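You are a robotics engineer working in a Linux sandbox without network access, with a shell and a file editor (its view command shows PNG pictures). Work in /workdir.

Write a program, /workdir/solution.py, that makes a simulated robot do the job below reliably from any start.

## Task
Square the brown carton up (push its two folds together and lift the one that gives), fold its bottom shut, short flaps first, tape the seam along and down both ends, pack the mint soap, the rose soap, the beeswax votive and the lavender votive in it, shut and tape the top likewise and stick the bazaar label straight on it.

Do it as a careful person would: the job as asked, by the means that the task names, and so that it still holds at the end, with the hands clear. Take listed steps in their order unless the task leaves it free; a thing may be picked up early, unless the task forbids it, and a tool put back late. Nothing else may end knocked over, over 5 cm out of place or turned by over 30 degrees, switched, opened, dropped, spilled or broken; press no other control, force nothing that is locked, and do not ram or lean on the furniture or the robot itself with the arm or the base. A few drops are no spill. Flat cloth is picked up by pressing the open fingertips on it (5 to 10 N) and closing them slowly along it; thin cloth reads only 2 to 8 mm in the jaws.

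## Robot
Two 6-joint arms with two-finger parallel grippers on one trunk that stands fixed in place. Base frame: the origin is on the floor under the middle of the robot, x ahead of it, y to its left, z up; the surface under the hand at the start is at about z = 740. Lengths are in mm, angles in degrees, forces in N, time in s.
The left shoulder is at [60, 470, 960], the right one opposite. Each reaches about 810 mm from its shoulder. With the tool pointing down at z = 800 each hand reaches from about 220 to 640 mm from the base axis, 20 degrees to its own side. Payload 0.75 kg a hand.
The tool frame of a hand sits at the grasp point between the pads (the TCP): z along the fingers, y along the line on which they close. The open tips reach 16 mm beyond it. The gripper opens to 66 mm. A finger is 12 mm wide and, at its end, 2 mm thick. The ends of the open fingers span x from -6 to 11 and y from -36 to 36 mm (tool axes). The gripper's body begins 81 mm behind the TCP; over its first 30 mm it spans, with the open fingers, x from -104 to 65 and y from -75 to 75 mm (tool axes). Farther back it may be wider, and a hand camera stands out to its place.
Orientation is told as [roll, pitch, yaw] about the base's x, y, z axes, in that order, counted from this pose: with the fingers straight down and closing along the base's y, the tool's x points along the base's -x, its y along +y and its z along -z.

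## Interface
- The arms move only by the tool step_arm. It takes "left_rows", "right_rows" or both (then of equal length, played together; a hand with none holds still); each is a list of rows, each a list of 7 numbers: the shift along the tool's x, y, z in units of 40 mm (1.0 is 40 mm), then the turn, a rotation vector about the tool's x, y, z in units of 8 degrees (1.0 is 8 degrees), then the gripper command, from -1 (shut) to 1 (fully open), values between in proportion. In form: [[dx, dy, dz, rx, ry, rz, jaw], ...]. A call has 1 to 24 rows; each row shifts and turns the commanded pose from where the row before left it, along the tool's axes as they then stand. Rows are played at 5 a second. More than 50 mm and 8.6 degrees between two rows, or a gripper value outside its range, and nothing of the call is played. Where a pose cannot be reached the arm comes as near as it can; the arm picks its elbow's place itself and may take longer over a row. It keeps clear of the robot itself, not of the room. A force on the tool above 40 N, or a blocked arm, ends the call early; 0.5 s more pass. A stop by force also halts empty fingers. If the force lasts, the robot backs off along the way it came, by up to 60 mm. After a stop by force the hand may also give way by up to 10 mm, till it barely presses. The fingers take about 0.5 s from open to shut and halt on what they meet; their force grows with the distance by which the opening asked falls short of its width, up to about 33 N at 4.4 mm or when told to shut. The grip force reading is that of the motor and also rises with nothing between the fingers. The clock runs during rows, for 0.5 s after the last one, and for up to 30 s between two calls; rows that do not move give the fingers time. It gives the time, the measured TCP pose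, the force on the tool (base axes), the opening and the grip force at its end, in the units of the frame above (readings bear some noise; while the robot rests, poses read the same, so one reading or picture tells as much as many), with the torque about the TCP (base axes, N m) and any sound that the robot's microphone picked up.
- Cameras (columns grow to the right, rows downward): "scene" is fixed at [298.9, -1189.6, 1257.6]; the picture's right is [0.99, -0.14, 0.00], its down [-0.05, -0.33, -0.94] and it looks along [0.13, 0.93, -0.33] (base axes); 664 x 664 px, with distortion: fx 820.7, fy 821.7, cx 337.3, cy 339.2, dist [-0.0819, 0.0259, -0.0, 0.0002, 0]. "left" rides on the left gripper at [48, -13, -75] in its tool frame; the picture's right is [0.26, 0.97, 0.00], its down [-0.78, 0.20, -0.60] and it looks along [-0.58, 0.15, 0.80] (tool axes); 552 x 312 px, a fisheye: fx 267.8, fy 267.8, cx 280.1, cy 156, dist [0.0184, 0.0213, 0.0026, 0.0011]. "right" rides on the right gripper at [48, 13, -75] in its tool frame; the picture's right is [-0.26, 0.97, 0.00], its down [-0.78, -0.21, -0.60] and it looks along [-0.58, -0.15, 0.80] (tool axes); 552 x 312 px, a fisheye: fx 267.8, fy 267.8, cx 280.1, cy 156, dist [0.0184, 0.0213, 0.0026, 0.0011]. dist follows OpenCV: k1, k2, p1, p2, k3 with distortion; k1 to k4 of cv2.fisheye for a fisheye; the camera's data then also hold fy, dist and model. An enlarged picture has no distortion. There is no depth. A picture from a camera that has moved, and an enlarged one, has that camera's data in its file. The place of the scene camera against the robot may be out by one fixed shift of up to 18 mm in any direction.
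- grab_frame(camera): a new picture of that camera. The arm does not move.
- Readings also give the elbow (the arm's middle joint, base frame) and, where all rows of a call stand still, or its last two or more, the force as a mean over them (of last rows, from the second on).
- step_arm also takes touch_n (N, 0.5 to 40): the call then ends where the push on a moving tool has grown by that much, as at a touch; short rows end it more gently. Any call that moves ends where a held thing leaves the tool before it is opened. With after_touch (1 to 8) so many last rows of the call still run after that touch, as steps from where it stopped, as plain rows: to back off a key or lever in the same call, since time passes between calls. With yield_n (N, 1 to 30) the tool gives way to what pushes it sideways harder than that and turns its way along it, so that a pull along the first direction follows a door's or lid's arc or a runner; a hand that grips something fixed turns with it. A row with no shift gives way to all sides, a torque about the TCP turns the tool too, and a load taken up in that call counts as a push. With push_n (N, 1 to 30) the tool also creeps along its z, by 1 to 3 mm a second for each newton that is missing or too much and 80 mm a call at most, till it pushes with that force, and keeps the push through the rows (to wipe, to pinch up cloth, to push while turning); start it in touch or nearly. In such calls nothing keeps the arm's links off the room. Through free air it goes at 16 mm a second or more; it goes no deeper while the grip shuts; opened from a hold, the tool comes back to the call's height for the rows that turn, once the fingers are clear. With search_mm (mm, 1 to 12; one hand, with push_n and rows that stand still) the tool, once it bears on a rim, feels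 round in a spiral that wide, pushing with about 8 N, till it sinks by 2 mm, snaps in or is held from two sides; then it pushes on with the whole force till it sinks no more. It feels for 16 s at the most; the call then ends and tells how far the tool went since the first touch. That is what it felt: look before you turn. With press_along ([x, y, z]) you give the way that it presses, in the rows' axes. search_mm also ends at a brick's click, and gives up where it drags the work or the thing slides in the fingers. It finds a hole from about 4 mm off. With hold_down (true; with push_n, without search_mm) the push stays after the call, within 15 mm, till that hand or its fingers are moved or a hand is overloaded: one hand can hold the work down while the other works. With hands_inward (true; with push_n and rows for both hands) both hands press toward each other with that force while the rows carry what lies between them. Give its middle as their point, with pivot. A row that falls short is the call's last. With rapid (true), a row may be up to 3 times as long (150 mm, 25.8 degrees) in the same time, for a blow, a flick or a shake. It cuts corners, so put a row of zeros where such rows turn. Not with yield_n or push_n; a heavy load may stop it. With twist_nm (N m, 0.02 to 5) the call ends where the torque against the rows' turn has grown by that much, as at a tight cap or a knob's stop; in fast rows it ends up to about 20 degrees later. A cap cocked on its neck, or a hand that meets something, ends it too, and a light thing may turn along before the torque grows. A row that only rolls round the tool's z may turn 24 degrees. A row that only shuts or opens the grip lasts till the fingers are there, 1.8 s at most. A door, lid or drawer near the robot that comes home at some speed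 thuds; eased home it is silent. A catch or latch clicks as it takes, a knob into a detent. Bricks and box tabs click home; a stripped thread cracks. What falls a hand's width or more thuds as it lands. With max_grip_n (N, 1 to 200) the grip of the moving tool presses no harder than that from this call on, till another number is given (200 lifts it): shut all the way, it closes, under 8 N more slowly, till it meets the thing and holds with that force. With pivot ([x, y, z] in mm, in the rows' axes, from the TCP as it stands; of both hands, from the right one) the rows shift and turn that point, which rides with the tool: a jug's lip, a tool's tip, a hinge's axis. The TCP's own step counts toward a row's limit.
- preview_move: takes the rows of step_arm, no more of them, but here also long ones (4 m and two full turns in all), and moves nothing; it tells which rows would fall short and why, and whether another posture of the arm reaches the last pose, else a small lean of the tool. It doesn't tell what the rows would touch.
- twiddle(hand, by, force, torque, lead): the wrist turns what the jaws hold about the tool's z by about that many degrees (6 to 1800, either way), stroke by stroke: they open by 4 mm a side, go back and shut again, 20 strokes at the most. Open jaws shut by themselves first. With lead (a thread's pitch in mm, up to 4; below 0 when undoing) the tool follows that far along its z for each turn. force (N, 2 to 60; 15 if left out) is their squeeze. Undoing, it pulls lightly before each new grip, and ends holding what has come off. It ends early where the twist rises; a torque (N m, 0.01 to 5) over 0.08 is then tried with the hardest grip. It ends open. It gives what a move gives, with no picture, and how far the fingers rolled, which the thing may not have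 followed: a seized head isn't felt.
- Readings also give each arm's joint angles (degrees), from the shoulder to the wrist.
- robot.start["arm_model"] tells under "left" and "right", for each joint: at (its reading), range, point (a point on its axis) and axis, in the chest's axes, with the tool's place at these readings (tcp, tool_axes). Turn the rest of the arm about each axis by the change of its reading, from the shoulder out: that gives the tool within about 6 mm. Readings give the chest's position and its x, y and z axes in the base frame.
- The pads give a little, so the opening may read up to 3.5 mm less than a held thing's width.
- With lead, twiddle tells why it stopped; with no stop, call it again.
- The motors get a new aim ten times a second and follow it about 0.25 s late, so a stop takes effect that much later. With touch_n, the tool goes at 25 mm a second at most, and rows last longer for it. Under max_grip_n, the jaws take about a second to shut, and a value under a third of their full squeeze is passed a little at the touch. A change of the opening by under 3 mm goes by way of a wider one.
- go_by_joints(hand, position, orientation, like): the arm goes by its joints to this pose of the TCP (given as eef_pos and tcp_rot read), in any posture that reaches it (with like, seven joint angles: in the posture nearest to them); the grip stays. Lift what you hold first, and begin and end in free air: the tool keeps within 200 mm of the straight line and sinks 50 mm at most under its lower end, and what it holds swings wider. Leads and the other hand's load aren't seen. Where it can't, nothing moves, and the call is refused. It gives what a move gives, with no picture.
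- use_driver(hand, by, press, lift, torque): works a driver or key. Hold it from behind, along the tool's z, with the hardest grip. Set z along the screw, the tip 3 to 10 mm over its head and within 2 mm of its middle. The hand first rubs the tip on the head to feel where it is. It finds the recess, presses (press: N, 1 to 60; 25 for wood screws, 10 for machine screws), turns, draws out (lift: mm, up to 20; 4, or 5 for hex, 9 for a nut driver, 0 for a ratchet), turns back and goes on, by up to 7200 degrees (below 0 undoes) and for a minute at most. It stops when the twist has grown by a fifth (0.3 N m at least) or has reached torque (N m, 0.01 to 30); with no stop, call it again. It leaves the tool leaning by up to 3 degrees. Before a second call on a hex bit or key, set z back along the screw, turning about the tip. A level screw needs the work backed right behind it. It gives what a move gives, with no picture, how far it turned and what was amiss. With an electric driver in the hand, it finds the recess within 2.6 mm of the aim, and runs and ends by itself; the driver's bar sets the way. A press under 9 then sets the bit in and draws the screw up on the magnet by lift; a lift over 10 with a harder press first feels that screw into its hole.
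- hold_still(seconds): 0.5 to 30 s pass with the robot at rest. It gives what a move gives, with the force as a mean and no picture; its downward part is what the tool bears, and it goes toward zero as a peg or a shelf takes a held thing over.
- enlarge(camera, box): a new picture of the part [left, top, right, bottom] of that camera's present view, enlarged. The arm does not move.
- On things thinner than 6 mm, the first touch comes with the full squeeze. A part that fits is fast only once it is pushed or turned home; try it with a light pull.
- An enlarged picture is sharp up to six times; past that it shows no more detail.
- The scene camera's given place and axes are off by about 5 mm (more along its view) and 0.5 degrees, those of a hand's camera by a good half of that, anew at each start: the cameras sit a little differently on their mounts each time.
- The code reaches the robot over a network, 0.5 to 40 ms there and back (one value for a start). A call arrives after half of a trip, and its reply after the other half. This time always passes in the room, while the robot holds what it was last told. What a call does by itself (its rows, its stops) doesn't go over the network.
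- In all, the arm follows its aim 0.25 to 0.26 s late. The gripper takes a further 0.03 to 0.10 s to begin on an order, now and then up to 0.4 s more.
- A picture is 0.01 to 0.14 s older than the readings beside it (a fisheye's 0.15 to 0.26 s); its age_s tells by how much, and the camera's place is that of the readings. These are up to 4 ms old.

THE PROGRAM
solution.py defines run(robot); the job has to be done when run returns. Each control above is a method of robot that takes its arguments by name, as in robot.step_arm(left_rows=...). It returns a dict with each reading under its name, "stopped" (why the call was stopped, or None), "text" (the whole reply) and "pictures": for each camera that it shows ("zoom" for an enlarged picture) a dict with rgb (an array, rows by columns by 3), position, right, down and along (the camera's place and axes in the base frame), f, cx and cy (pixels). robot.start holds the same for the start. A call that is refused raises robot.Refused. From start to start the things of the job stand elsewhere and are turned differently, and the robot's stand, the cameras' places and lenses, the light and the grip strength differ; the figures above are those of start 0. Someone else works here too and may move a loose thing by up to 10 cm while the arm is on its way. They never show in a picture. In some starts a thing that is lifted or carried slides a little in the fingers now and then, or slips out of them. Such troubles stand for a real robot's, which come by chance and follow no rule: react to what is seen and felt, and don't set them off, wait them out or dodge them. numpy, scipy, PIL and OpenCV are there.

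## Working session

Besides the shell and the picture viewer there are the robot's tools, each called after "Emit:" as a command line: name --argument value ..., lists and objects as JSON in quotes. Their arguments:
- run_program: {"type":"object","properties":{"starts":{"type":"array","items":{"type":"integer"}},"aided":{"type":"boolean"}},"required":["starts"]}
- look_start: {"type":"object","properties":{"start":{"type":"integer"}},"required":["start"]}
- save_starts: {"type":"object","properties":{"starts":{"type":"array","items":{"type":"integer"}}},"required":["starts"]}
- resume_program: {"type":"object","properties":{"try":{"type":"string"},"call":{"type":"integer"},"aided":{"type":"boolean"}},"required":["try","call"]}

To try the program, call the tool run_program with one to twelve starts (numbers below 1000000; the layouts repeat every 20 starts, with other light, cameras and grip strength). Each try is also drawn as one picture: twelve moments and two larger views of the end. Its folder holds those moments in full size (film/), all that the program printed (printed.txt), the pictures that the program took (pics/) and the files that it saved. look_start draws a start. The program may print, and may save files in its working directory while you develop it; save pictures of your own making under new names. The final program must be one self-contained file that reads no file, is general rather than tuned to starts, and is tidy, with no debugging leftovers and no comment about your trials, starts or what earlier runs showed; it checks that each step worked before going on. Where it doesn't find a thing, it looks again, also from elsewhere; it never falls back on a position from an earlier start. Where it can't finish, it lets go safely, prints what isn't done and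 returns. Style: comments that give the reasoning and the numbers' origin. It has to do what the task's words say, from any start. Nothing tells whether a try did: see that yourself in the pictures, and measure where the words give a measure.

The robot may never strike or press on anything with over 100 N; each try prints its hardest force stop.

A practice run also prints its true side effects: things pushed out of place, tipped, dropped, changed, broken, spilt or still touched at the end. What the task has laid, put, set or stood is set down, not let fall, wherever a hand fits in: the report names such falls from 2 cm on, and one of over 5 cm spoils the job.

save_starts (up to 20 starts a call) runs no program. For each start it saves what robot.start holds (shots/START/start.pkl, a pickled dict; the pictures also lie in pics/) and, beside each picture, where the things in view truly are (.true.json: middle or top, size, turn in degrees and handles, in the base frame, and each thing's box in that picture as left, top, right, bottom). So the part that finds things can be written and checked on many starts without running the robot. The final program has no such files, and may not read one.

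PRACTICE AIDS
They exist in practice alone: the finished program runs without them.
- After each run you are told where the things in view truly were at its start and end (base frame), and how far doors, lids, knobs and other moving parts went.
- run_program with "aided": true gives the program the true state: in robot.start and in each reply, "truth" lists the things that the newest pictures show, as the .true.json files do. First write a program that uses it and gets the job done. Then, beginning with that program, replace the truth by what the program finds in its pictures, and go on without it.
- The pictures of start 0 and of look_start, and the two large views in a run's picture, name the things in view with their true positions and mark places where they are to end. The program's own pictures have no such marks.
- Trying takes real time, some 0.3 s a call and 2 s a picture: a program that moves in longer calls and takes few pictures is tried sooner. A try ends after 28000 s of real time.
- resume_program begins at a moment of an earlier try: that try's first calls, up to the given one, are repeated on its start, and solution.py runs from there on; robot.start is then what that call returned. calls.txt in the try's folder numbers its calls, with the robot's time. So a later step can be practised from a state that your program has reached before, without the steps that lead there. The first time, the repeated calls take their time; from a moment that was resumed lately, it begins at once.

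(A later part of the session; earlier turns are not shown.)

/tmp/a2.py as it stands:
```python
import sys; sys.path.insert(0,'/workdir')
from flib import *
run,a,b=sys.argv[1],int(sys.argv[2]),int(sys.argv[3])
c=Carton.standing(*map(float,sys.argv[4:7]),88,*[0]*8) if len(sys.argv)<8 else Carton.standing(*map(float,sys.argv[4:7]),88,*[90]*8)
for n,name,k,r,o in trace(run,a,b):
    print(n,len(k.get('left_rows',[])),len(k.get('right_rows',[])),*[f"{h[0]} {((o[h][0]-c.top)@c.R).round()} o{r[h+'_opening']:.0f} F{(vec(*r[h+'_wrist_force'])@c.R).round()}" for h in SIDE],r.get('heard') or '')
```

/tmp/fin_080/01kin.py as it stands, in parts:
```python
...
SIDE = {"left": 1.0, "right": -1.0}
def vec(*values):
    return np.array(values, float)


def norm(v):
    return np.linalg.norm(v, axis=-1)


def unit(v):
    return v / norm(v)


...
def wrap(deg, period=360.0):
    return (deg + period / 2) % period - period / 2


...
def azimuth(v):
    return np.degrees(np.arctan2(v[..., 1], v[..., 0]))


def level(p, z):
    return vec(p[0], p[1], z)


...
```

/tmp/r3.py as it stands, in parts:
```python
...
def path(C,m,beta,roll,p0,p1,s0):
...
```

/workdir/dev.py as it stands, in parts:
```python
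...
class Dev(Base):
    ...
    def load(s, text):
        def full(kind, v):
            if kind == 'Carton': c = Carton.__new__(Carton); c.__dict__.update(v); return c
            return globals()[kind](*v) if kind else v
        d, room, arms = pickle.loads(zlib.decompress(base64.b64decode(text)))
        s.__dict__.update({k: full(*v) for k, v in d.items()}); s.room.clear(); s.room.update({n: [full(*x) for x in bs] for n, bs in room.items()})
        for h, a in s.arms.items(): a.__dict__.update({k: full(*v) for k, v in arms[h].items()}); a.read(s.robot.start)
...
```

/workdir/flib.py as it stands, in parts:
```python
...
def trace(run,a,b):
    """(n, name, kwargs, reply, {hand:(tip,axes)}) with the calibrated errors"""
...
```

View /workdir/pics/a.png

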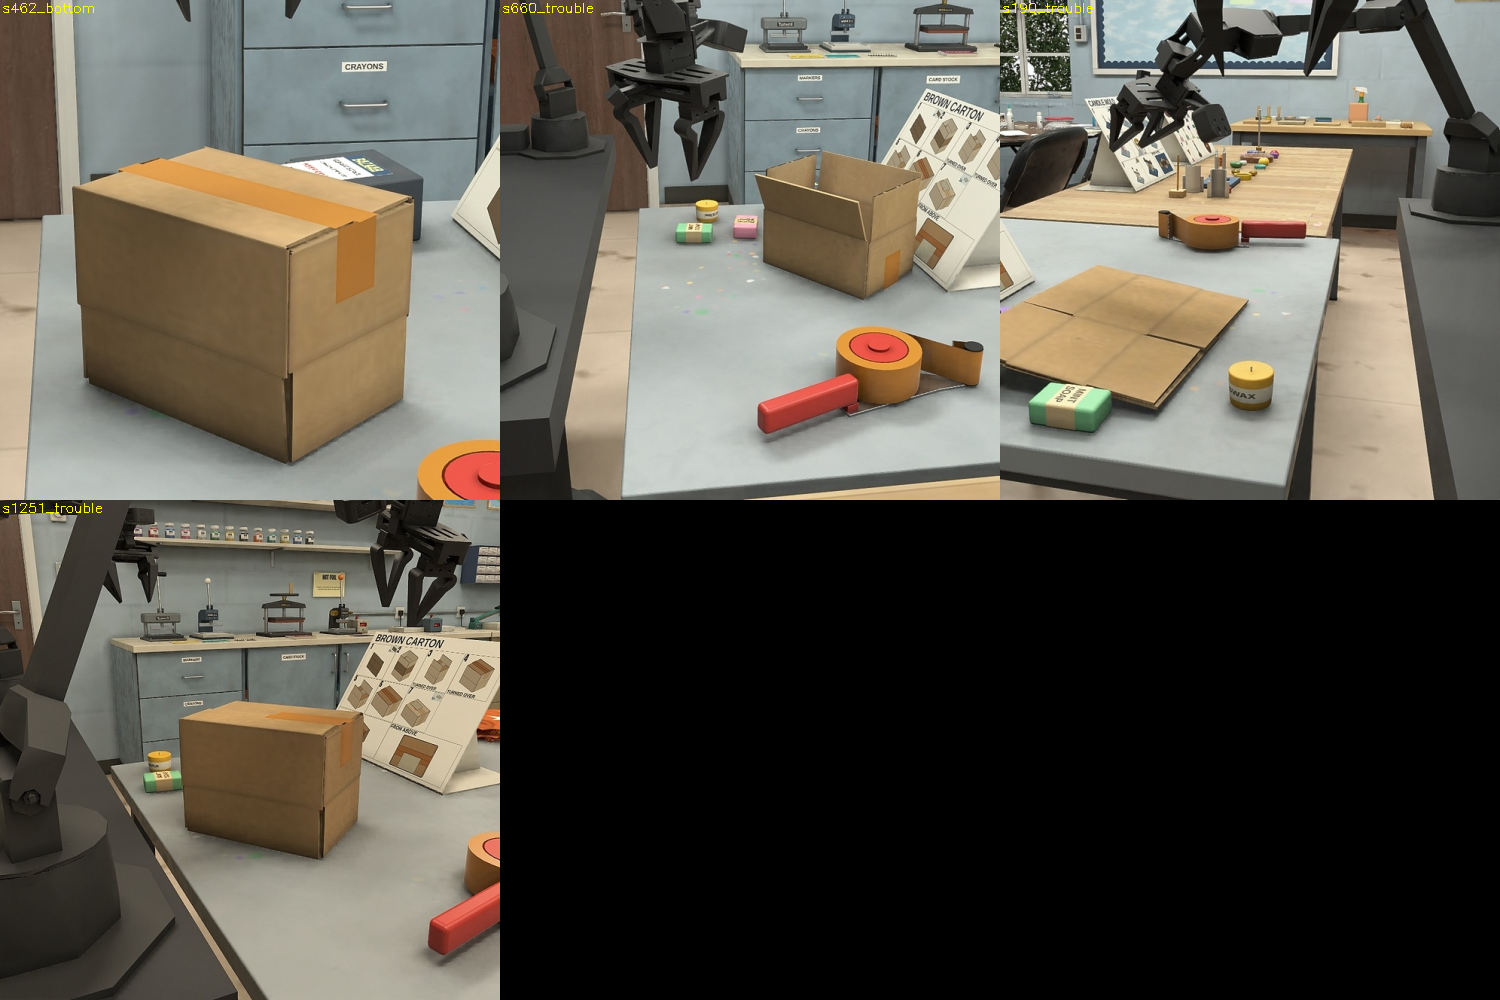

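```bash
cd /workdir && cat flib.py | head -50; cat > /tmp/a3.py <<'EOF'
import sys; sys.path.insert(0,'/workdir')
from flib import *
run,a,b=sys.argv[1],int(sys.argv[2]),int(sys.argv[3])
for n,name,k,r,o in trace(run,a,b):
    print(n,len(k.get('left_rows',[])),len(k.get('right_rows',[])),*[f"{h[0]} {(o[h][0]-Z*740).round(1)} o{r[h+'_opening']:.0f} F{(vec(*r[h+'_wrist_force'])).round()}" for h in SIDE],r.get('heard') or '')
EOF
python3 /tmp/a3.py 083_start12 44 122 | cut -c1-150
```

```text
import json,glob,pickle,sys,time,os
for f in sorted(glob.glob('/workdir/fin/*.py')): exec(compile(open(f).read(),f,'exec'))
np.set_printoptions(suppress=True,linewidth=200,precision=1)
def truth(s):
    T={}
    for f in glob.glob(f'/workdir/shots/{s}/pics/*.true.json'):
        d=json.load(open(f))
        for t in (d if isinstance(d,list) else d['things']): T[t['name']]=t
    return T
def draw(view,groups,k=1.0,pitch=4):
    im=cv2.resize(view.rgb[...,::-1],None,fx=k,fy=k,interpolation=cv2.INTER_CUBIC).copy()
    for boxes in groups:
        i,l,n=map(np.concatenate,zip(outline(view,boxes,(),False,pitch),outline(view,boxes,(),True,pitch)))
        if len(i):
            for p in view.pixels(placed(boxes,i,l)): cv2.circle(im,tuple(int(a) for a in ((p+.5)*k-.5)*8),6,(255,0,0),-1,cv2.LINE_AA,3)
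    return im
def grid(ims,cols):
    ims=list(ims); ims+=[0*ims[0]]*(-len(ims)%cols); cv2.imwrite('/workdir/pics/a.png',np.vstack([np.hstack(ims[i:i+cols]) for i in range(0,len(ims),cols)]))
def records(run,name='rec.pkl'):
    f=open(sorted(glob.glob(f'/workdir/runs/{run}') or glob.glob(f'/workdir/runs/{run}*'))[-1]+'/'+name,'rb')
    while True:
        try: yield pickle.load(f)
        except EOFError: return
def load_views(run,errors=None):
    out=[]
    for d in records(run,'views.pkl'):
        h=d['hand']; rd,op,er=d['arms'][h]
        E={k:Errors.of(a[2]) if errors is None else errors[k] for k,a in d['arms'].items()}
        v=View(d['pic'],h,*rd).corrected(E[h])
        for k,(r,o,_) in d['arms'].items():
            pts,rad=arm_balls(k,r[2]+E[k].joints,hand_balls(k,o)); v.hide(pts[0],rad)
        v.info=d; out.append(v)
    return out
def true_places(T):
    P={}
    if 'brown carton back wall' in T:
        az=T['brown carton inside']['yaw']; P['flat carton']=vec(*(np.array(T['brown carton back wall']['centre'])-heading(az)*75)[:2],az)
    for n,m,d in [(g,g,0) for g in GOODS]+[('tape gun','red tape gun',0),('label','bazaar label',90)]:
        if m in T: P[n]=vec(*T[m]['centre'][:2],T[m]['yaw']+d)
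    return P
def cal(s):
    pl,E=pickle.load(open(f'/tmp/cal{s}.pkl','rb')); return pl,{h:Errors.of(E[h]) for h in E}
def trace(run,a,b):
    """(n, name, kwargs, reply, {hand:(tip,axes)}) with the calibrated errors"""
    E=None
    for d in records(run,'views.pkl'): E={k:Errors.of(x[2]) for k,x in d['arms'].items()}
    for n,name,k,r in records(run):
        if a<=n<=b and 'left_eef_pos' in r:
            out={}
            for h in SIDE:
44 0 10 l [317.2 245.1 332.8] o66 F[ 1. -0. -0.] r [ 293.7 -447.4  297.4] o66 F[ 6. -0.  3.] 
45 0 2 l [317.4 245.6 333. ] o66 F[ 0. -1. -1.] r [ 310.6 -449.5  295.3] o66 F[ 0. -0.  4.] 
46 13 0 l [592.7  54.7  77.6] o59 F[-11.   9.   3.] r [ 310.3 -449.4  294.7] o66 F[-1. -1.  4.] 
47 1 0 l [595.5  52.3  85.2] o59 F[-5.  4. -2.] r [ 310.3 -449.4  294.5] o66 F[-0. -1.  3.] 
48 1 0 l [595.2  51.9  85.3] o59 F[ 5. -4. -3.] r [ 310.3 -449.4  294.4] o66 F[-1. -1.  3.] 
49 1 0 l [592.5  53.2  79.5] o59 F[ 14. -12.  -5.] r [ 310.2 -449.4  294.3] o66 F[ 0. -0.  2.] 
51 6 0 l [613.4  45.9  21.1] o59 F[-12.  10.   3.] r [ 310.2 -449.6  294.2] o66 F[-0. -1.  2.] 
52 3 0 l [613.9  45.9  21.1] o52 F[-6.  6.  5.] r [ 310.1 -449.5  294. ] o66 F[-1. -0.  2.] 
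53 3 0 l [613.2  47.8  70.6] o23 F[-7.  6.  1.] r [ 310.  -449.5  293.9] o66 F[-2. -1. -2.] 
54 5 0 l [592.5  55.5  74. ] o66 F[ 14. -12.  -5.] r [ 310.  -449.6  293.9] o66 F[-2.  0. -1.] 
55 21 0 l [614.5  84.2 215.8] o66 F[ 2. -2. -6.] r [ 310.  -449.6  294. ] o66 F[-1. -1. -1.] 
57 24 0 l [319.7 231.9 336.5] o66 F[ 6. -5.  2.] r [ 309.8 -449.6  294. ] o66 F[-1. -1. -0.] 
58 13 0 l [450.7  14.6  70.7] o2 F[-9.  7.  2.] r [ 309.8 -449.6  294. ] o66 F[-2. -0. -1.] 
59 1 0 l [445.5  16.8  65.1] o2 F[11. -8. -6.] r [ 309.8 -449.6  294. ] o66 F[-0.  0. -0.] 
60 1 0 l [445.6  16.7  70.5] o2 F[11. -8. -5.] r [ 309.8 -449.6  294. ] o66 F[-1. -0.  1.] 
61 1 0 l [445.   17.7  71.7] o2 F[ 1. -1. -7.] r [ 309.8 -449.6  294. ] o66 F[-1.  1. -1.] 
62 0 12 l [445.3  16.9  73.5] o2 F[ 2. -1. -6.] r [ 442.3 -376.2   75.6] o12 F[2. 1. 3.] 
63 0 1 l [445.4  16.8  73.9] o2 F[ 2. -2. -5.] r [ 440.9 -375.9   74.2] o12 F[-1.  0.  3.] 
66 9 9 l [444.8  17.1   2.7] o2 F[-7.  6.  5.] r [ 440.5 -378.5    5.1] o11 F[-11.  -3.  18.] 
67 1 0 l [444.4  18.4   2.6] o2 F[-0. -0. -3.] r [ 440.5 -378.5    5.2] o11 F[-11.  -3.  17.] 
68 0 1 l [444.5  18.4   2.8] o2 F[-0. -1. -6.] r [ 440.2 -378.3    5.6] o11 F[ 2.  0. -2.] 
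69 0 1 l [444.6  18.3   3.1] o2 F[ 1. -0. -3.] r [ 440.2 -378.2    5.7] o12 F[ 3. -0. -3.] 
70 0 1 l [444.6  18.1   3.4] o2 F[ 1. -1. -4.] r [ 440.1 -378.3    5.8] o12 F[ 5. -0. -6.] 
71 0 1 l [444.8  18.1   3.6] o2 F[ 1. -1. -3.] r [ 437.8 -364.9    6.1] o12 F[ 1. -1. -4.] 
72 0 1 l [446.5  19.5   3.6] o2 F[ 1.  0. -3.] r [ 439.7 -363.1    5.9] o12 F[ 1. -3. -4.] 
73 3 3 l [447.4  17.2   6.5] o2 F[ 2.  3. -4.] r [ 438.2 -360.3   24.8] o11 F[ 8. -5. -7.] 
74 3 3 l [447.   15.4   7.7] o4 F[10.  2. -6.] r [ 437.4 -357.9   35.2] o10 F[  7. -13.  -7.] 
75 4 4 l [447.6  16.6   7.7] o4 F[11.  2. -4.] r [ 440.3 -351.8   72.9] o10 F[  0. -13.  -4.] 
76 4 4 l [454.3  23.8   7.2] o4 F[ 5.  4. -4.] r [ 445.6 -338.   103.7] o10 F[ -1. -12.  -3.] 
77 10 10 l [446.6  13.3  10.6] o2 F[ 8. -8. -4.] r [ 441.3 -377.3    9.3] o12 F[-5. -1.  4.] 
78 6 6 l [444.7  16.5  73.8] o2 F[ 2. -1. -6.] r [ 441.8 -379.    72.9] o12 F[-1. -0. -6.] 
79 13 0 l [315.6 235.3 341.4] o2 F[ 7. -5.  2.] r [ 442.8 -378.8   74. ] o12 F[ 0. -0. -6.] 
80 1 0 l [315.7 236.  341.4] o66 F[ 6. -4.  3.] r [ 443.1 -378.8   74.3] o12 F[ 0. -0. -7.] 
82 0 18 l [315.3 236.4 341.1] o66 F[ 4. -4.  2.] r [ 300.9 -220.1  276.1] o66 F[ 2.  1. -5.] 
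84 0 8 l [315.1 236.8 341. ] o66 F[ 4. -3.  1.] r [ 309.8 -449.3  298.4] o66 F[7. 1. 3.] 
85 13 0 l [427.3  23.8  78.6] o10 F[-6.  6.  2.] r [ 309.  -449.5  297.8] o66 F[6. 0. 2.] 
86 0 10 l [428.4  22.7  79.4] o1 F[-5.  4.  2.] r [ 422.4 -368.8   79.8] o11 F[-7.  1.  2.] 
87 10 10 l [427.6  23.8   4.4] o1 F[-2.  2.  3.] r [ 425.4 -370.4    4.5] o10 F[-14.  -3.  19.] 
88 1 0 l [426.3  26.7   3.6] o1 F[ 9. -8. -7.] r [ 425.4 -370.4    4.5] o10 F[-13.  -2.  19.] 
89 0 1 l [426.3  26.7   3.9] o1 F[ 8. -7. -8.] r [ 425.1 -369.9    5.5] o11 F[-0.  1. -0.] 
90 0 1 l [426.2  26.8   4. ] o1 F[ 8. -6. -8.] r [ 425.9 -356.4    5.7] o11 F[ 4.  0. -3.] 
91 0 1 l [426.3  26.9   4.4] o1 F[ 7. -8. -7.] r [ 425.2 -353.3    6.1] o11 F[-1. -0. -2.] 
92 0 1 l [428.1  29.6   4. ] o0 F[ 4. -3. -5.] r [ 424.9 -350.3    6.2] o11 F[-2. -3. -1.] 
93 0 1 l [431.2  32.5   4.3] o0 F[ 7. -2. -5.] r [ 427.  -346.3    6.2] o10 F[-2. -4. -0.] 
94 0 1 l [432.7  34.    4.7] o0 F[ 6. -2. -5.] r [ 428.2 -344.6    6. ] o10 F[-3. -7.  0.] 
95 3 3 l [431.8  32.6   5.3] o0 F[ 4.  3. -7.] r [ 426.8 -344.5   23.5] o10 F[ 6. -7. -7.] 
96 3 3 l [431.6  31.9   6.2] o0 F[ 8.  6. -6.] r [ 426.4 -342.6   34.9] o9 F[  6. -13.  -6.] 
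97 4 4 l [433.7  33.5   6.1] o0 F[ 7.  7. -5.] r [ 432.7 -335.4   73.7] o9 F[  0. -16.  -4.] 
98 4 4 l [436.4  35.4   7.4] o2 F[ 2.  8. -1.] r [ 437.4 -323.7  104.7] o9 F[  0. -17.  -1.] 
99 11 11 l [425.8  24.1   9.7] o0 F[-2. -0. -2.] r [ 424.6 -367.5    7.8] o11 F[-4. -0.  4.] 
100 6 6 l [428.6  25.3  72.8] o0 F[ 2. -1. -6.] r [ 423.3 -368.4   74.8] o11 F[ 1.  1. -5.] 
101 13 0 l [315.2 234.5 339.7] o0 F[ 6. -5.  3.] r [ 423.9 -368.5   75.9] o11 F[ 1.  0. -6.] 
102 1 0 l [313.9 235.4 339.2] o66 F[ 6. -4.  4.] r [ 424.2 -368.5   76.2] o11 F[ 1. -0. -5.] 
104 0 16 l [313.8 235.6 339.1] o66 F[ 5. -4.  2.] r [ 307.5 -212.6  276.7] o66 F[ 1.  1. -6.] 
106 0 8 l [313.7 235.8 339.2] o66 F[ 4. -3.  1.] r [ 309.5 -447.6  297.2] o66 F[8. 2. 2.] 
107 13 0 l [435.2  38.5  81.6] o1 F[-7.  6.  2.] r [ 309.  -447.6  297. ] o66 F[ 6. -0.  2.] 
108 0 10 l [435.4  38.3  81.6] o1 F[-7.  6.  3.] r [ 420.6 -356.7   80.7] o11 F[-3. -0.  3.] 
109 10 10 l [434.8  37.2   4. ] o1 F[-5.  4.  4.] r [ 423.1 -357.     4.9] o10 F[-10.  -3.  15.] 
110 1 0 l [433.2  39.6   3.4] o1 F[ 8. -7. -7.] r [ 423.1 -357.     4.9] o10 F[-9. -3. 15.] 
111 0 1 l [432.8  39.9   3.7] o1 F[ 7. -6. -7.] r [ 423.2 -357.1    5.5] o10 F[ 4. -0. -3.] 
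112 0 1 l [432.8  39.9   3.8] o1 F[ 6. -6. -5.] r [ 421.4 -341.7    6.3] o11 F[ 1.  0. -5.] 
113 0 1 l [433.5  40.3   3.9] o0 F[ 7. -5. -6.] r [ 422.7 -339.5    5.9] o11 F[-0. -2. -2.] 
114 3 3 l [433.8  38.3   7.8] o1 F[ 3.  2. -4.] r [ 421.2 -335.7   26.2] o10 F[ 8. -4. -8.] 
115 3 3 l [417.3  20.3  13.1] o1 F[ 4.  1. -4.] r [ 413.1 -315.1   36.7] o11 F[ 7. -1. -8.] 
116 4 4 l [419.   19.   16.9] o1 F[ 3. -2.  0.] r [ 417.2 -309.1   72.6] o10 F[ 0. -4. -8.] 
117 4 4 l [425.8  23.1  19.3] o0 F[-2.  2.  5.] r [ 423.8 -299.4   99.2] o10 F[ 1. -6. -8.] 
118 4 4 l [438.2  33.   21.9] o1 F[2. 2. 7.] r [ 433.2 -282.1  123.6] o9 F[  0. -13.  -4.] 
119 6 6 l [459.5  57.1  27.9] o1 F[7. 6. 4.] r [ 448.2 -243.7  141. ] o9 F[ -7. -20.   5.] 
120 6 6 l [470.   69.4  27.7] o0 F[1. 2. 2.] r [ 463.7 -236.1  138.4] o11 F[ 6.  2. -1.] 
121 10 0 l [472.8 177.6 175.2] o1 F[ 2. -1. -6.] r [ 462.2 -234.   138.4] o11 F[ 5.  2. -1.] 
122 0 24 l [473.3 176.9 177.3] o1 F[ 3. -1. -5.] r [430.2 -47.5 107.3] o11 F[-7. -8.  2.] 
```

```bash
cd /workdir && cat > /tmp/a4.py <<'EOF'
import sys; sys.path.insert(0,'/workdir')
from flib import *
for d in sorted(glob.glob('/workdir/runs/07[3-9]*')+glob.glob('/workdir/runs/08[0-3]*')):
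    run=os.path.basename(d)
    try: T=[x for x in trace(run,1,260)]
    except Exception as e: continue
    for i,(n,name,k,r,o) in enumerate(T):
        L,R=k.get('left_rows',[]),k.get('right_rows',[])
        if L and R and 2<=len(L)<=4 and i>0 and not T[i-1][2].get('left_rows') and o['left'][0][2]<760 and o['right'][0][2]<775 and T[i-1][4]['right'][0][2]<752:
            p=T[i-1][4]; d0=norm((p['left'][0]-p['right'][0])[:2]); seq=[T[i+j][4] for j in range(4)]
            u=unit(level(p['right'][0]-p['left'][0],0))
            print(run,n,f"lz {p['left'][0][2]-740:.1f} rz {p['right'][0][2]-740:.1f} o {T[i-1][3]['left_opening']:.1f} {T[i-1][3]['right_opening']:.1f} d {d0:.0f}", 'len',[int(norm(s['left'][0]-s['right'][0])-d0) for s in seq],'lz',[int(s['left'][0][2]-740) for s in seq],'lu',[int((s['left'][0]-p['left'][0])@u) for s in seq],'F',[int(vec(*T[i+j][3]['right_wrist_force'])@u) for j in range(4)], f"az {azimuth(p['left'][1][:,2])-azimuth(u):.0f} {wrap(azimuth(p['right'][1][:,2])-azimuth(-u)):.0f} lean {np.degrees(np.arccos(-p['left'][1][2,2])):.0f} {np.degrees(np.arccos(-p['right'][1][2,2])):.0f}")
EOF
python3 /tmp/a4.py
```

```text
074_start5 79 lz 1.2 rz 3.9 o 1.8 13.4 d 382 len [-1, -4, -12, -25] lz [1, 1, 1, 1] lu [0, 0, -1, -2] F [9, 14, 11, 9] az 1 -2 lean 33 27
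074_start9 81 lz 1.5 rz 5.0 o 0.2 11.5 d 380 len [0, -4, -14, -27] lz [1, 2, 2, 1] lu [0, 0, 0, -1] F [9, 15, 14, 9] az -14 -2 lean 32 32
079_start0 65 lz 3.1 rz 4.1 o 0.6 11.1 d 381 len [0, -3, -12, -26] lz [3, 4, 4, 4] lu [0, 1, 0, 0] F [5, 12, 12, 9] az 16 -0 lean 32 32
079_start12 70 lz 0.6 rz 5.3 o 1.9 10.8 d 381 len [-1, -5, -12, -24] lz [1, 1, 1, 0] lu [0, 0, 0, 0] F [6, 13, 10, 8] az -1 -17 lean 32 32
079_start2 87 lz -0.4 rz 3.7 o 0.1 10.1 d 380 len [0, -1, -11, -24] lz [0, 0, 0, 0] lu [0, 0, -2, -3] F [4, 11, 10, 7] az 31 -0 lean 37 32
079_start5 92 lz 1.4 rz 3.7 o 0.9 14.2 d 383 len [-2, -5, -14, -27] lz [2, 3, 2, 3] lu [0, 0, 0, 0] F [5, 11, 10, 6] az -1 1 lean 32 27
079_start9 84 lz 1.0 rz 5.6 o 1.4 11.3 d 380 len [-2, -5, -15, -27] lz [4, 4, 4, 4] lu [0, 1, 1, 1] F [9, 15, 13, 11] az -15 -2 lean 32 31
080_start0 65 lz 2.6 rz 5.4 o 1.0 11.1 d 382 len [-1, -2, -2, -2] lz [3, 3, 3, 3] lu [0, 0, -5, -17] F [4, 11, 11, 12] az 15 -1 lean 32 32
080_start0 86 lz 2.7 rz 4.5 o 2.1 10.7 d 382 len [-1, -4, -12, -26] lz [2, 3, 3, 3] lu [0, 0, 0, -1] F [4, 11, 9, 7] az 14 -1 lean 32 32
080_start12 72 lz 1.3 rz 5.6 o 1.9 10.8 d 381 len [-2, -5, -13, -26] lz [2, 2, 2, 1] lu [1, 1, 0, -1] F [7, 12, 11, 7] az 1 -14 lean 32 32
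080_start13 84 lz 2.7 rz 3.8 o 2.1 10.5 d 381 len [-1, -4, -12, -25] lz [2, 3, 3, 3] lu [0, 0, 0, -1] F [5, 11, 10, 7] az -0 -15 lean 32 32
080_start2 82 lz -1.0 rz 3.6 o 0.0 11.1 d 381 len [-1, -2, -13, -25] lz [0, 0, 0, 0] lu [0, 0, -2, -3] F [3, 11, 10, 6] az 31 1 lean 37 32
080_start5 94 lz 1.1 rz 3.7 o 0.4 14.1 d 382 len [-1, -4, -13, -26] lz [3, 3, 3, 3] lu [0, 0, 0, 0] F [5, 13, 10, 6] az -0 -0 lean 32 27
080_start9 84 lz 1.0 rz 6.0 o 1.4 11.1 d 380 len [-1, -5, -15, -28] lz [1, 3, 3, 2] lu [0, 0, 0, 0] F [8, 15, 13, 8] az -14 -1 lean 32 32
082_start0 69 lz 4.3 rz 4.8 o 0.5 10.8 d 382 len [-1, -4, -13, -27] lz [5, 5, 5, 5] lu [2, 2, 3, 3] F [5, 12, 12, 8] az 18 0 lean 31 32
082_start12 80 lz 1.5 rz 5.7 o 1.9 10.8 d 382 len [-1, -4, -12, -26] lz [2, 3, 3, 3] lu [1, 1, -1, -1] F [4, 11, 7, 6] az 0 -15 lean 32 32
082_start13 88 lz 3.2 rz 5.4 o 1.0 10.7 d 381 len [-1, -4, -13, -27] lz [4, 4, 4, 4] lu [0, 0, 0, 0] F [5, 11, 10, 8] az 1 -13 lean 32 32
082_start2 82 lz -1.3 rz 4.0 o 0.0 10.7 d 380 len [0, -2, -12, -24] lz [-1, -1, -1, 0] lu [0, 0, 0, 0] F [5, 13, 12, 8] az 30 -1 lean 37 32
082_start5 65 lz 1.7 rz 3.7 o 1.5 14.1 d 381 len [-1, -4, -13, -27] lz [1, 2, 2, 8] lu [0, 0, 0, -1] F [6, 13, 11, 7] az -0 -0 lean 32 26
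082_start9 84 lz 0.6 rz 4.5 o 1.9 11.3 d 381 len [-2, -6, -15, -28] lz [1, 2, 1, 1] lu [0, 1, 0, 0] F [8, 15, 13, 8] az -15 -1 lean 32 32
083_start0 61 lz 2.6 rz 4.6 o 1.3 10.9 d 382 len [-1, -4, -12, -25] lz [3, 3, 3, 3] lu [0, 0, 0, -1] F [4, 11, 11, 7] az 15 -1 lean 32 32
083_start12 73 lz 3.6 rz 5.9 o 1.9 11.5 d 383 len [-4, -8, -8, -8] lz [6, 7, 7, 7] lu [2, 4, 2, -4] F [4, 12, 12, 12] az 1 -14 lean 32 32
083_start12 95 lz 4.7 rz 6.0 o 0.0 10.3 d 379 len [-1, -2, -3, -6] lz [5, 6, 6, 7] lu [1, 2, 0, -1] F [6, 12, 15, 16] az 1 -1 lean 31 32
083_start12 114 lz 3.9 rz 5.9 o 0.5 11.0 d 380 len [-5, -43, -47, -47] lz [7, 13, 16, 19] lu [2, 20, 21, 17] F [4, 0, 3, 5] az -1 -0 lean 32 32
083_start12 141 lz 15.9 rz 5.4 o 0.9 10.3 d 373 len [-13, -34, -31, -34] lz [17, 18, 17, 17] lu [10, 29, 24, 11] F [4, 13, 18, 16] az 14 1 lean 31 32
083_start14 108 lz 2.6 rz 3.3 o 0.7 11.4 d 382 len [-1, -4, -12, -25] lz [3, 4, 4, 4] lu [0, 1, 0, 0] F [7, 13, 12, 7] az -31 30 lean 32 32
083_start18 126 lz 2.3 rz 4.1 o 1.7 13.2 d 383 len [-1, -4, -13, -26] lz [2, 3, 3, 2] lu [0, 0, 0, -1] F [7, 13, 11, 6] az -15 1 lean 32 27
083_start2 84 lz -1.3 rz 3.9 o 0.1 10.8 d 381 len [-1, -2, -12, -25] lz [0, 0, 0, 0] lu [0, -1, -2, -3] F [4, 10, 9, 8] az 30 -0 lean 37 32
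083_start5 82 lz 1.7 rz 3.7 o 0.2 13.5 d 382 len [0, -4, -13, -25] lz [1, 2, 2, 2] lu [0, 0, 0, -1] F [7, 13, 10, 6] az 1 0 lean 33 27
083_start7 62 lz 2.2 rz 6.0 o 1.9 13.6 d 383 len [-1, -5, -14, -28] lz [2, 2, 3, 3] lu [0, 0, 0, 0] F [8, 14, 11, 7] az -14 1 lean 32 27
083_start9 87 lz 0.4 rz 5.7 o 0.8 10.8 d 380 len [0, -4, -13, -27] lz [0, 0, 0, 0] lu [0, 0, 0, -1] F [9, 16, 12, 9] az -15 -1 lean 32 31
```

```bash
cd /workdir && python3 /tmp/a2.py 083_start0 499 548 406 -197 134 1 | cut -c1-140; grep -n "def spread" -A32 pk.py | head -70
```

```text
500 0 24 l [ 370. -240.  236.] o66 F[-1. -0.  0.] r [-117.  237.  176.] o66 F[ 3.  3. -4.] 
501 0 4 l [ 370. -240.  236.] o66 F[-1. -1. -0.] r [-111.  244.  186.] o66 F[ 4.  3. -3.] 
502 24 0 l [ 46. -81. 115.] o0 F[15. -6. -1.] r [-112.  243.  187.] o66 F[ 2.  2. -3.] 
503 3 0 l [ 32. -51. 100.] o0 F[15. -6.  0.] r [-112.  243.  187.] o66 F[ 2.  2. -2.] 
504 1 0 l [ 28. -54. 107.] o0 F[-2.  1. -1.] r [-112.  243.  187.] o66 F[ 2.  1. -1.] 
505 0 9 l [ 27. -54. 108.] o0 F[-0. -0. -2.] r [ 17.  57. 105.] o66 F[ 1.  7. -1.] 
506 0 1 l [ 27. -54. 109.] o0 F[ 0. -0. -2.] r [ 19.  54. 105.] o66 F[-0. -8. -1.] 
507 0 1 l [ 27. -54. 109.] o0 F[ 0. -0. -2.] r [ 22.  56. 108.] o66 F[ -2. -10.   1.] 
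508 24 24 l [ 31. -98.  36.] o0 F[9. 1. 0.] r [ 19. 110.  48.] o66 F[0. 4. 1.] 
509 15 15 l [ 29. -68.  95.] o0 F[-2.  0. -5.] r [ 21.  69. 109.] o66 F[-1. -1. -4.] 
510 24 0 l [ 335. -246.  230.] o0 F[-9. -1.  3.] r [ 21.  68. 111.] o66 F[-0. -3. -4.] 
511 3 0 l [ 368. -243.  234.] o0 F[-8. -1.  3.] r [ 21.  68. 111.] o66 F[-0. -2. -4.] 
512 1 0 l [ 368. -244.  234.] o66 F[-6. -1.  2.] r [ 21.  68. 111.] o66 F[-0. -3. -4.] 
514 0 24 l [ 369. -243.  233.] o66 F[-5. -1.  1.] r [-11.  91. 196.] o66 F[ 2. -5.  1.] 
515 0 4 l [ 369. -243.  233.] o66 F[-4. -1. -0.] r [ -3.  93. 206.] o66 F[ 1. -6.  3.] 
517 0 24 l [ 369. -243.  234.] o66 F[-4. -0.  0.] r [-116.  234.  178.] o66 F[ 3.  3. -4.] 
518 0 4 l [ 369. -243.  234.] o66 F[-3. -1. -0.] r [-108.  241.  188.] o66 F[ 3.  3. -4.] 
519 18 0 l [ 29. -60. 104.] o0 F[14. -3. -0.] r [-109.  241.  189.] o66 F[ 3.  2. -2.] 
520 1 0 l [ 28. -62. 105.] o0 F[-8.  3. -1.] r [-109.  241.  189.] o66 F[ 2.  1. -2.] 
521 1 0 l [ 28. -63. 102.] o0 F[-18.   4.  -1.] r [-109.  241.  189.] o66 F[ 2.  2. -3.] 
522 1 0 l [ 29. -63. 103.] o0 F[-12.   3.  -3.] r [-109.  241.  189.] o66 F[ 2.  1. -2.] 
523 0 10 l [ 29. -63. 104.] o0 F[-10.   2.  -4.] r [ 56.  41. 109.] o66 F[-0.  8. -1.] 
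524 0 1 l [ 29. -63. 105.] o0 F[-10.   3.  -3.] r [ 56.  40. 109.] o66 F[ 0. -9.  1.] 
525 0 1 l [ 29. -63. 105.] o0 F[-10.   2.  -3.] r [ 58.  44. 108.] o66 F[ -0. -10.   1.] 
526 24 24 l [  13. -127.   39.] o0 F[-16.   2.  -1.] r [ 73. 100.  47.] o66 F[-1.  8.  4.] 
527 15 15 l [ 25. -75. 106.] o0 F[-2.  1. -6.] r [ 60.  57. 108.] o66 F[-1. -3. -5.] 
528 18 0 l [ 369. -243.  239.] o0 F[-8. -0.  3.] r [ 60.  57. 110.] o66 F[ 0. -0. -4.] 
529 1 0 l [ 370. -243.  238.] o66 F[-7. -1.  4.] r [ 60.  57. 110.] o66 F[ 1. -2. -3.] 
531 0 24 l [ 371. -243.  238.] o66 F[-5. -0.  2.] r [  4.  83. 190.] o66 F[ 1. -7.  3.] 
532 0 6 l [ 371. -243.  238.] o66 F[-5. -0.  2.] r [ 16.  91. 203.] o66 F[ 1. -7.  2.] 
534 0 17 l [ 371. -243.  238.] o66 F[-4. -1.  1.] r [-73. 149. 142.] o66 F[ 3.  4. -2.] 
536 0 13 l [ 372. -243.  238.] o66 F[-2.  0.  1.] r [-106.  242.  189.] o66 F[-1. -1. -5.] 
537 18 0 l [  18. -120.  115.] o0 F[15. -2.  0.] r [-106.  241.  190.] o66 F[-0. -0. -3.] 
538 1 0 l [  16. -120.  113.] o0 F[ 5. -1.  2.] r [-106.  241.  190.] o66 F[-0. -1. -3.] 
539 1 0 l [  17. -121.  109.] o0 F[12. -2.  0.] r [-106.  241.  190.] o66 F[-0. -1. -3.] 
540 0 11 l [  17. -121.  106.] o0 F[ 9. -2. -0.] r [ 68. -25. 110.] o66 F[-1.  9. -1.] 
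541 24 24 l [  -9. -183.   36.] o0 F[-19.   0.   2.] r [99. 28. 45.] o66 F[-1.  6.  1.] 
542 15 15 l [  11. -132.   97.] o0 F[-3. -0. -6.] r [ 73. -12. 107.] o66 F[-0. -2. -5.] 
543 18 0 l [ 368. -244.  235.] o0 F[-8. -2.  2.] r [ 73. -13. 108.] o66 F[ 0. -3. -3.] 
544 1 0 l [ 369. -245.  234.] o66 F[-7. -1.  2.] r [ 73. -13. 109.] o66 F[ 1. -2. -4.] 
546 0 24 l [ 370. -245.  234.] o66 F[-7. -1.  2.] r [  7.  20. 188.] o66 F[ 2. -8.  1.] 
547 0 8 l [ 370. -245.  234.] o66 F[-5. -0.  1.] r [ 17.  34. 204.] o66 F[ 2. -7.  1.] 
9:def spread(b,top=-54,r=55):
10-    c=upright(b); e=c.out(0); P={}; O=np.zeros(3); best=None
11-    for s in (70,55,40):
12-        plan={}
13-        for hand,k in (('left',3),('right',1)):
14-            o=c.out(k); H=c.hinge(k)+e*s
15-            f=lambda a:(o*cosd(a)+Z*sind(a))*11*(-.425*a+6*min(1,-a/10))/r
16-            T=[(H+Z*110-o*22,O),(H+Z*r-o*22,O),(H+Z*r-o*6,O)]+[(on(H,o,a,r,-4),f(a)) for a in np.linspace(0,top,5)[1:]]
17-            T+=[(T[4][0],O),(T[4][0]+Z*70-o*10,O)]
18-            ways={}
19-            for az in range(0,360,15):
20-                for le in (10,25,40,50):
21-                    for ro in (0,90,-90,180):
22-                        R=aim(az,le,ro)
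23-                        if R[:,2]@o>-.12: ways[az,le,ro]=[(tcp(t,R),R,p) for t,p in T]
24-            other=None if hand=='left' else plan['other']
25-            w=pick(b,hand,[([x[:2] for x in W],0) for W in ways.values()],skip=(f'carton flap {k}',),enough=15,other=other)
26-            key=next(k_ for k_,W in ways.items() if W[0][0] is w[2][0][0]); log(s,hand,key,np.array(w[:2]),w[3]); plan[hand]=(w[0],ways[key],w[3])
27-            if hand=='left': pts,rad=arm_balls('left',follow('left',w[2][1:2],w[3]),b.left.balls(0)); plan['other']=(pts[0],rad)
28-        if best is None or plan['left'][0]+plan['right'][0]>best['left'][0]+best['right'][0]: best=plan
29-    P={h:best[h][1] for h in SIDE}
30-    for h in SIDE: b.go(h,*P[h][0][:2],jaw=0,like=best[h][2])
31-    b.settle(*SIDE)
32-    for i,j in ((0,2),(2,6),(6,8)): both(b,P,i,j); b.snap('sp',c.p+Z*860,220); b.carton()
33-GOODS=('mint soap','rose soap','beeswax votive','lavender votive')
34-def grips(name,p,yaw,leans):
35-    azs=(yaw+90,yaw-90) if 'soap' in name else range(-180,180,10)
36-    return [(vec(p[0],p[1],TABLE_Z+(24 if 'soap' in name else 30)),aim(az,le,0),az,le) for az in azs for le in leans]
37-def fetch(b,hand,name,leans,like=None):
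38-    b.look(); b.world(); t=b.truth[name]; b.room.pop(name); arm=b.arms[hand]
39-    G=grips(name,t['centre'],t['yaw'],leans); ways=[([(p+Z*70,R),(p,R)],-abs(le-28)/3) for p,R,az,le in G]
40-    w=pick(b,hand,ways,jaw=66,skip=('table',),other=b.other(hand))
41-    if w[2] is None or w[1]<-4: b.world(); return None
```

```bash
cd /workdir && cat > /tmp/a5.py <<'EOF'
import pickle,sys,numpy as np
tr=pickle.load(open(f'/workdir/runs/{sys.argv[1]}/tape.pkl','rb'))
a,b=(int(x) for x in sys.argv[2:4]) if len(sys.argv)>2 else (0,9999)
out=[]
for n,m,w,o,h in tr:
    if a<=n<=b: out.append(f"{n} {','.join(f'{x:g}' for x in m)} > {','.join(str(int(x)) for x in w)} o{o:.1f} {h}")
print(' | '.join(out))
EOF
python3 /tmp/a5.py 083_start0; echo; python3 /tmp/a5.py 083_start5; grep -B3 -A1 "press_wall 1" runs/083_start5/log.txt | cut -c1-100
```

```text
383 -145,-52,15 > -146,-2,-46 o21.7  | 385 -122,-52,15,3 > -129,2,-57 o21.8  | 386 -122,-52,15,4.25 > -127,2,-58 o21.8  | 387 -122,-52,15,5.5 > -126,3,-58 o21.8  | 388 -122,-52,15,6.75 > -124,3,-58 o22.1  | 389 -122,-52,15,8 > -123,3,-58 o22.1  | 390 -122,-52,15,9.25 > -118,2,-58 o22.5  | 391 -122,-52,15,10.5 > -115,1,-57 o22.9  | 392 -122,-52,15,11.75 > -115,1,-58 o22.9  | 393 -122,-52,15,13 > -115,1,-58 o22.9  | 394 -122,-52,15,14.25 > -115,1,-58 o23.0  | 395 -122,-10,12,14.25 > -110,0,-17 o23.5 rip | 396 -122,-6,10,14.25 > -110,-2,-12 o23.5  | 397 -122,-3,10,14.25 > -109,-1,-11 o23.5 rip | 398 -122,0,10,14.25 > -109,-1,-7 o23.7  | 399 -122,3,10,14.25 > -109,-2,-3 o23.7  | 400 -122,6,10,14.25 > -109,-1,0 o23.7  | 401 -122,9,10,14.25 > -109,-1,2 o23.7  | 402 -122,12,10,14.25 > -107,-3,10 o23.7 rip | 403 -122,15,10,14.25 > -104,-5,13 o23.6  | 404 -122,18,10,14.25 > -60,-13,25 o21.9  | 405 -96,5,5,0,4 > -96,-2,14 o21.9 rip | 406 0,5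,-15,1,4 > -11,-2,14 o22.0 rip, rip | 411 100,6,-60,0,2 > 91,-1,9 o22.0 rip, rip | 413 104,6,-60,1,2 > 94,-1,9 o22.0  | 414 108,6,-60,1,2 > 98,0,9 o22.0 rip | 415 112,6,-60,1,2 > 102,-1,9 o22.0  | 416 116,6,-60,1,2 > 107,-1,9 o22.0  | 417 120,6,-60,1,2 > 112,-1,8 o22.0  | 418 124,6,-60,1,2 > 126,2,-3 o22.1  | 419 124,-8,-62 > 124,1,-19 o21.9  | 420 122,-8,-62,-3 > 122,1,-22 o22.0  | 421 122,-8,-62,-4.25 > 121,0,-23 o22.0 rip | 422 122,-8,-62,-5.5 > 120,0,-22 o22.0  | 423 122,-8,-62,-6.75 > 119,0,-23 o22.2  | 424 122,-8,-62,-8 > 116,0,-23 o21.9  | 425 122,-8,-62,-9.25 > 115,0,-22 o22.2  | 426 122,-8,-62,-10.5 > 111,-1,-22 o22.9  | 427 122,-8,-62,-11.75 > 109,-1,-22 o22.9  | 428 122,-8,-62,-13 > 100,-1,-21 o23.0  | 429 122,-8,-62,-14.25 > 100,-1,-21 o23.0  | 430 122,-52,-62,-14.25 > 98,-1,-60 o23.0 rip | 431 140,70,-40 > 138,1,57 o22.9 snap

922 -145,-52,15 > -148,-2,-47 o22.0  | 925 -122,-52,15,3 > -126,1,-58 o21.9  | 926 -122,-52,15,4.25 > -123,1,-59 o22.1  | 927 -122,-52,15,5.5 > -120,1,-58 o22.5  | 928 -122,-52,15,6.75 > -117,2,-58 o22.5  | 929 -122,-52,15,8 > -113,1,-58 o22.9  | 930 -122,-52,15,9.25 > -113,0,-58 o23.1  | 931 -122,-52,15,10.5 > -112,0,-58 o22.8  | 932 -122,-52,15,11.75 > -111,0,-59 o23.3  | 933 -122,-52,15,13 > -105,-1,-58 o24.2  | 934 -122,-10,12,13 > -97,-2,-18 o25.1 rip | 935 -122,-6,10,13 > -96,-4,-13 o25.3  | 936 -122,-3,10,13 > -95,-4,-9 o25.3 rip | 937 -122,0,10,13 > -95,-4,-6 o25.3  | 938 -122,3,10,13 > -96,-4,-3 o25.3  | 939 -122,6,10,13 > -95,-3,-1 o25.3  | 940 -122,9,10,13 > -95,-3,1 o25.3  | 941 -122,12,10,13 > -95,-3,3 o25.3  | 942 -122,15,10,13 > -95,-4,8 o25.3  | 943 -122,18,10,13 > -91,-6,15 o25.3 rip | 944 -122,21,10,13 > -86,-7,22 o25.3  | 945 -122,24,10,13 > -63,-10,25 o21.8  | 946 -96,5,5,0,4 > -90,-3,12 o22.5 rip | 947 0,5,-15,1,4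 > -8,2,9 o22.9 rip, rip | 952 100,6,-60,0,2 > 99,21,-27 o21.8 rip, snap | 954 104,6,-60,1,2 > 104,19,-29 o21.8  | 955 108,6,-60,1,2 > 108,18,-28 o21.8  | 956 112,6,-60,1,2 > 114,19,-29 o21.8  | 957 116,6,-60,1,2 > 117,19,-28 o21.8  | 958 120,6,-60,1,2 > 121,19,-28 o21.8  | 959 124,6,-60,1,2 > 124,19,-28 o21.8  | 960 128,6,-60,1,2 > 129,18,-28 o21.8  | 961 132,6,-60,1,2 > 133,18,-28 o21.8  | 962 136,6,-60,1,2 > 136,18,-29 o21.8  | 963 140,6,-60,1,2 > 141,19,-29 o21.8  | 964 144,6,-60,1,2 > 145,18,-29 o21.8  | 965 148,6,-60,1,2 > 148,18,-29 o21.8  | 966 148,-8,-62 > 143,16,-39 o21.8  | 967 122,-8,-62,-3 > 108,16,-39 o21.8  | 968 122,-8,-62,-4.25 > 108,16,-39 o21.8  | 969 122,-8,-62,-5.5 > 105,15,-39 o21.8  | 970 122,-8,-62,-6.75 > 103,15,-40 o21.8  | 971 122,-8,-62,-8 > 100,15,-39 o22.0  | 972 122,-8,-62,-9.25 > 94,14,-39 o22.0  | 973 122,-8,-62,-10.5 > 89,16,-37 o22.0  | 974 122,-8,-62,-11.75 > 86,16,-37 o22.0  | 975 122,-8,-62,-13 > 83,16,-37 o22.1  | 976 122,-8,-62,-14.25 > 79,15,-36 o22.1  | 977 122,-52,-62,-14.25 > 73,20,-73 o22.1  | 978 140,70,-40 > 143,14,35 o22.1  | 1038 -145,-52,15 > -144,-4,-50 o22.2  | 1041 -122,-52,15,3 > -125,5,-57 o22.2  | 1042 -122,-52,15,4.25 > -123,4,-58 o22.0  | 1043 -122,-52,15,5.5 > -121,4,-58 o22.3  | 1044 -122,-52,15,6.75 > -119,4,-58 o22.4  | 1045 -122,-52,15,8 > -114,3,-58 o22.6  | 1046 -122,-52,15,9.25 > -112,3,-58 o23.1  | 1047 -122,-52,15,10.5 > -110,3,-58 o23.1  | 1048 -122,-52,15,11.75 > -110,2,-58 o23.1  | 1049 -122,-52,15,13 > -109,2,-58 o23.2  | 1050 -122,-52,15,14.25 > -103,3,-58 o24.1  | 1051 -122,-10,12,14.25 > -97,2,-18 o24.8  | 1052 -122,-6,10,14.25 > -96,1,-12 o24.9  | 1053 -122,-3,10,14.25 > -96,2,-10 o24.9  | 1054 -122,0,10,14.25 > -96,2,-8 o24.9  | 1055 -122,3,10,14.25 > -96,2,-6 o24.9  | 1056 -122,6,10,14.25 > -96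,2,-4 o24.9  | 1057 -122,9,10,14.25 > -96,2,-1 o24.9  | 1058 -122,12,10,14.25 > -95,2,5 o24.9  | 1059 -122,15,10,14.25 > -94,1,8 o24.9  | 1060 -122,18,10,14.25 > -85,-3,16 o25.3  | 1061 -122,21,10,14.25 > -82,-3,18 o25.0  | 1062 -96,5,5,0,4 > -99,-3,14 o21.9 rip | 1063 0,5,-15,1,4 > -27,-2,10 o23.1 rip, rip | 1067 100,6,-60,0,2 > 83,2,-10 o22.1 rip, snap | 1069 104,6,-60,1,2 > 89,1,-11 o22.1  | 1070 108,6,-60,1,2 > 93,0,-10 o22.1  | 1071 112,6,-60,1,2 > 97,-1,-10 o22.1  | 1072 116,6,-60,1,2 > 102,-1,-12 o22.1  | 1073 120,6,-60,1,2 > 106,-1,-11 o22.1  | 1074 124,6,-60,1,2 > 110,-1,-11 o22.1  | 1075 128,6,-60,1,2 > 114,-1,-12 o22.1  | 1076 132,6,-60,1,2 > 118,-1,-12 o22.1  | 1077 136,6,-60,1,2 > 122,-1,-12 o22.1  | 1078 140,6,-60,1,2 > 126,-1,-12 o22.1  | 1079 144,6,-60,1,2 > 129,-1,-12 o22.1  | 1080 148,6,-60,1,2 > 134,-1,-12 o22.1  | 1081 148,-8,-62 > 130,-3,-23 o22.1  | 1082 122,-8,-62,-3 > 96,-3,-22 o22.1  | 1083 122,-8,-62,-4.25 > 92,-3,-23 o22.1  | 1084 122,-8,-62,-5.5 > 89,-3,-22 o22.1  | 1085 122,-8,-62,-6.75 > 85,-4,-22 o22.1  | 1086 122,-8,-62,-8 > 83,-3,-22 o22.1  | 1087 122,-8,-62,-9.25 > 78,-2,-21 o22.0  | 1088 122,-8,-62,-10.5 > 75,-2,-21 o22.0  | 1089 122,-8,-62,-11.75 > 71,-3,-20 o22.0  | 1090 122,-8,-62,-13 > 68,-3,-20 o22.0  | 1091 122,-8,-62,-14.25 > 60,-2,-19 o22.0  | 1092 122,-52,-62,-14.25 > 57,-3,-55 o22.1  | 1093 140,70,-40 > 127,-2,50 o22.0  | 1167 -145,-52,15 > -146,4,-56 o21.9  | 1171 -122,-52,15,3 > -123,3,-54 o21.9  | 1172 -122,-52,15,4.25 > -121,3,-54 o22.0  | 1173 -122,-52,15,5.5 > -118,3,-54 o21.9  | 1174 -122,-52,15,6.75 > -115,2,-54 o22.3  | 1175 -122,-52,15,8 > -111,1,-55 o22.8  | 1176 -122,-52,15,9.25 > -110,1,-54 o22.9  | 1177 -122,-52,15,10.5 > -110,1,-54 o22.9  | 1178 -122,-52,15,11.75 > -110,1,-55 o23.1  | 1179 -122,-52,15,13 > -110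,1,-55 o23.2  | 1180 -122,-52,15,14.25 > -103,0,-54 o24.2  | 1181 -122,-10,12,14.25 > -94,1,-12 o25.6  | 1182 -122,-6,10,14.25 > -94,0,-9 o25.6  | 1183 -122,-3,10,14.25 > -94,1,-7 o25.6  | 1184 -122,0,10,14.25 > -94,2,-4 o25.6  | 1185 -122,3,10,14.25 > -94,1,0 o25.6  | 1186 -122,6,10,14.25 > -94,-1,5 o25.6  | 1187 -122,9,10,14.25 > -93,-1,9 o25.6  | 1188 -122,12,10,14.25 > -81,-5,18 o25.6  | 1189 -122,15,10,14.25 > -80,-5,19 o25.5  | 1190 -96,5,5,0,4 > -93,0,12 o21.9  | 1191 0,5,-15,1,4 > -5,4,10 o23.4  | 1196 100,6,-60,0,2 > 86,15,-20 o22.0  | 1198 104,6,-60,1,2 > 92,14,-20 o22.0  | 1199 108,6,-60,1,2 > 95,14,-20 o22.0  | 1200 112,6,-60,1,2 > 101,14,-21 o22.0  | 1201 116,6,-60,1,2 > 104,13,-21 o22.0  | 1202 120,6,-60,1,2 > 108,13,-21 o22.0  | 1203 124,6,-60,1,2 > 112,13,-21 o22.0  | 1204 128,6,-60,1,2 > 118,13,-21 o22.0  | 1205 132,6,-60,1,2 > 121,12,-22 o22.0  | 1206 136,6,-60,1,2 > 125,13,-23 o22.0  | 1207 140,6,-60,1,2 > 129,12,-22 o22.0  | 1208 144,6,-60,1,2 > 133,11,-22 o22.0  | 1209 148,6,-60,1,2 > 138,12,-22 o22.0  | 1210 148,-8,-62 > 131,11,-31 o22.0  | 1211 122,-8,-62,-3 > 98,12,-32 o22.0  | 1212 122,-8,-62,-4.25 > 96,12,-32 o22.0  | 1213 122,-8,-62,-5.5 > 92,12,-32 o22.0  | 1214 122,-8,-62,-6.75 > 88,13,-31 o22.0  | 1215 122,-8,-62,-8 > 84,13,-31 o22.0  | 1216 122,-8,-62,-9.25 > 81,12,-30 o21.8  | 1217 122,-8,-62,-10.5 > 78,12,-30 o21.8  | 1218 122,-8,-62,-11.75 > 74,12,-29 o21.8  | 1219 122,-8,-62,-13 > 71,11,-29 o21.8  | 1220 122,-8,-62,-14.25 > 67,11,-27 o21.8  | 1221 122,-52,-62,-14.25 > 61,14,-65 o21.7  | 1222 140,70,-40 > 136,11,45 o21.7  | 1223 120,130,-30 > 123,9,111 o21.7 
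  [875] carry False
   [892] see [ 400. -197.  133.   88.   89.   50.   92.   45.] 0.81 240
   [900] see [ 397. -196.  133.   87.   88.   85.   92.   90.] 0.85 106
    [933] press_wall 13.0 0
  [951] heard rip, snap
--
   [1006] see [ 403. -190.  129.   87.   89.   87.   92.   89.] 0.81 162
  [1006] gather
   [1013] see [ 402. -192.  129.   87.   89.   88.   92.   93.] 0.94 107
    [1050] press_wall 14.25 0
  [1066] heard rip, snap
--
  [1118] carry False
   [1136] see [ 406. -191.  132.   87.   86.   87.   92.   80.] 0.75 165
   [1145] see [ 402. -195.  132.   87.   80.   86.   92.   93.] 0.9 109
    [1180] press_wall 14.25 0
    [1220] press_wall -14.25 0
```

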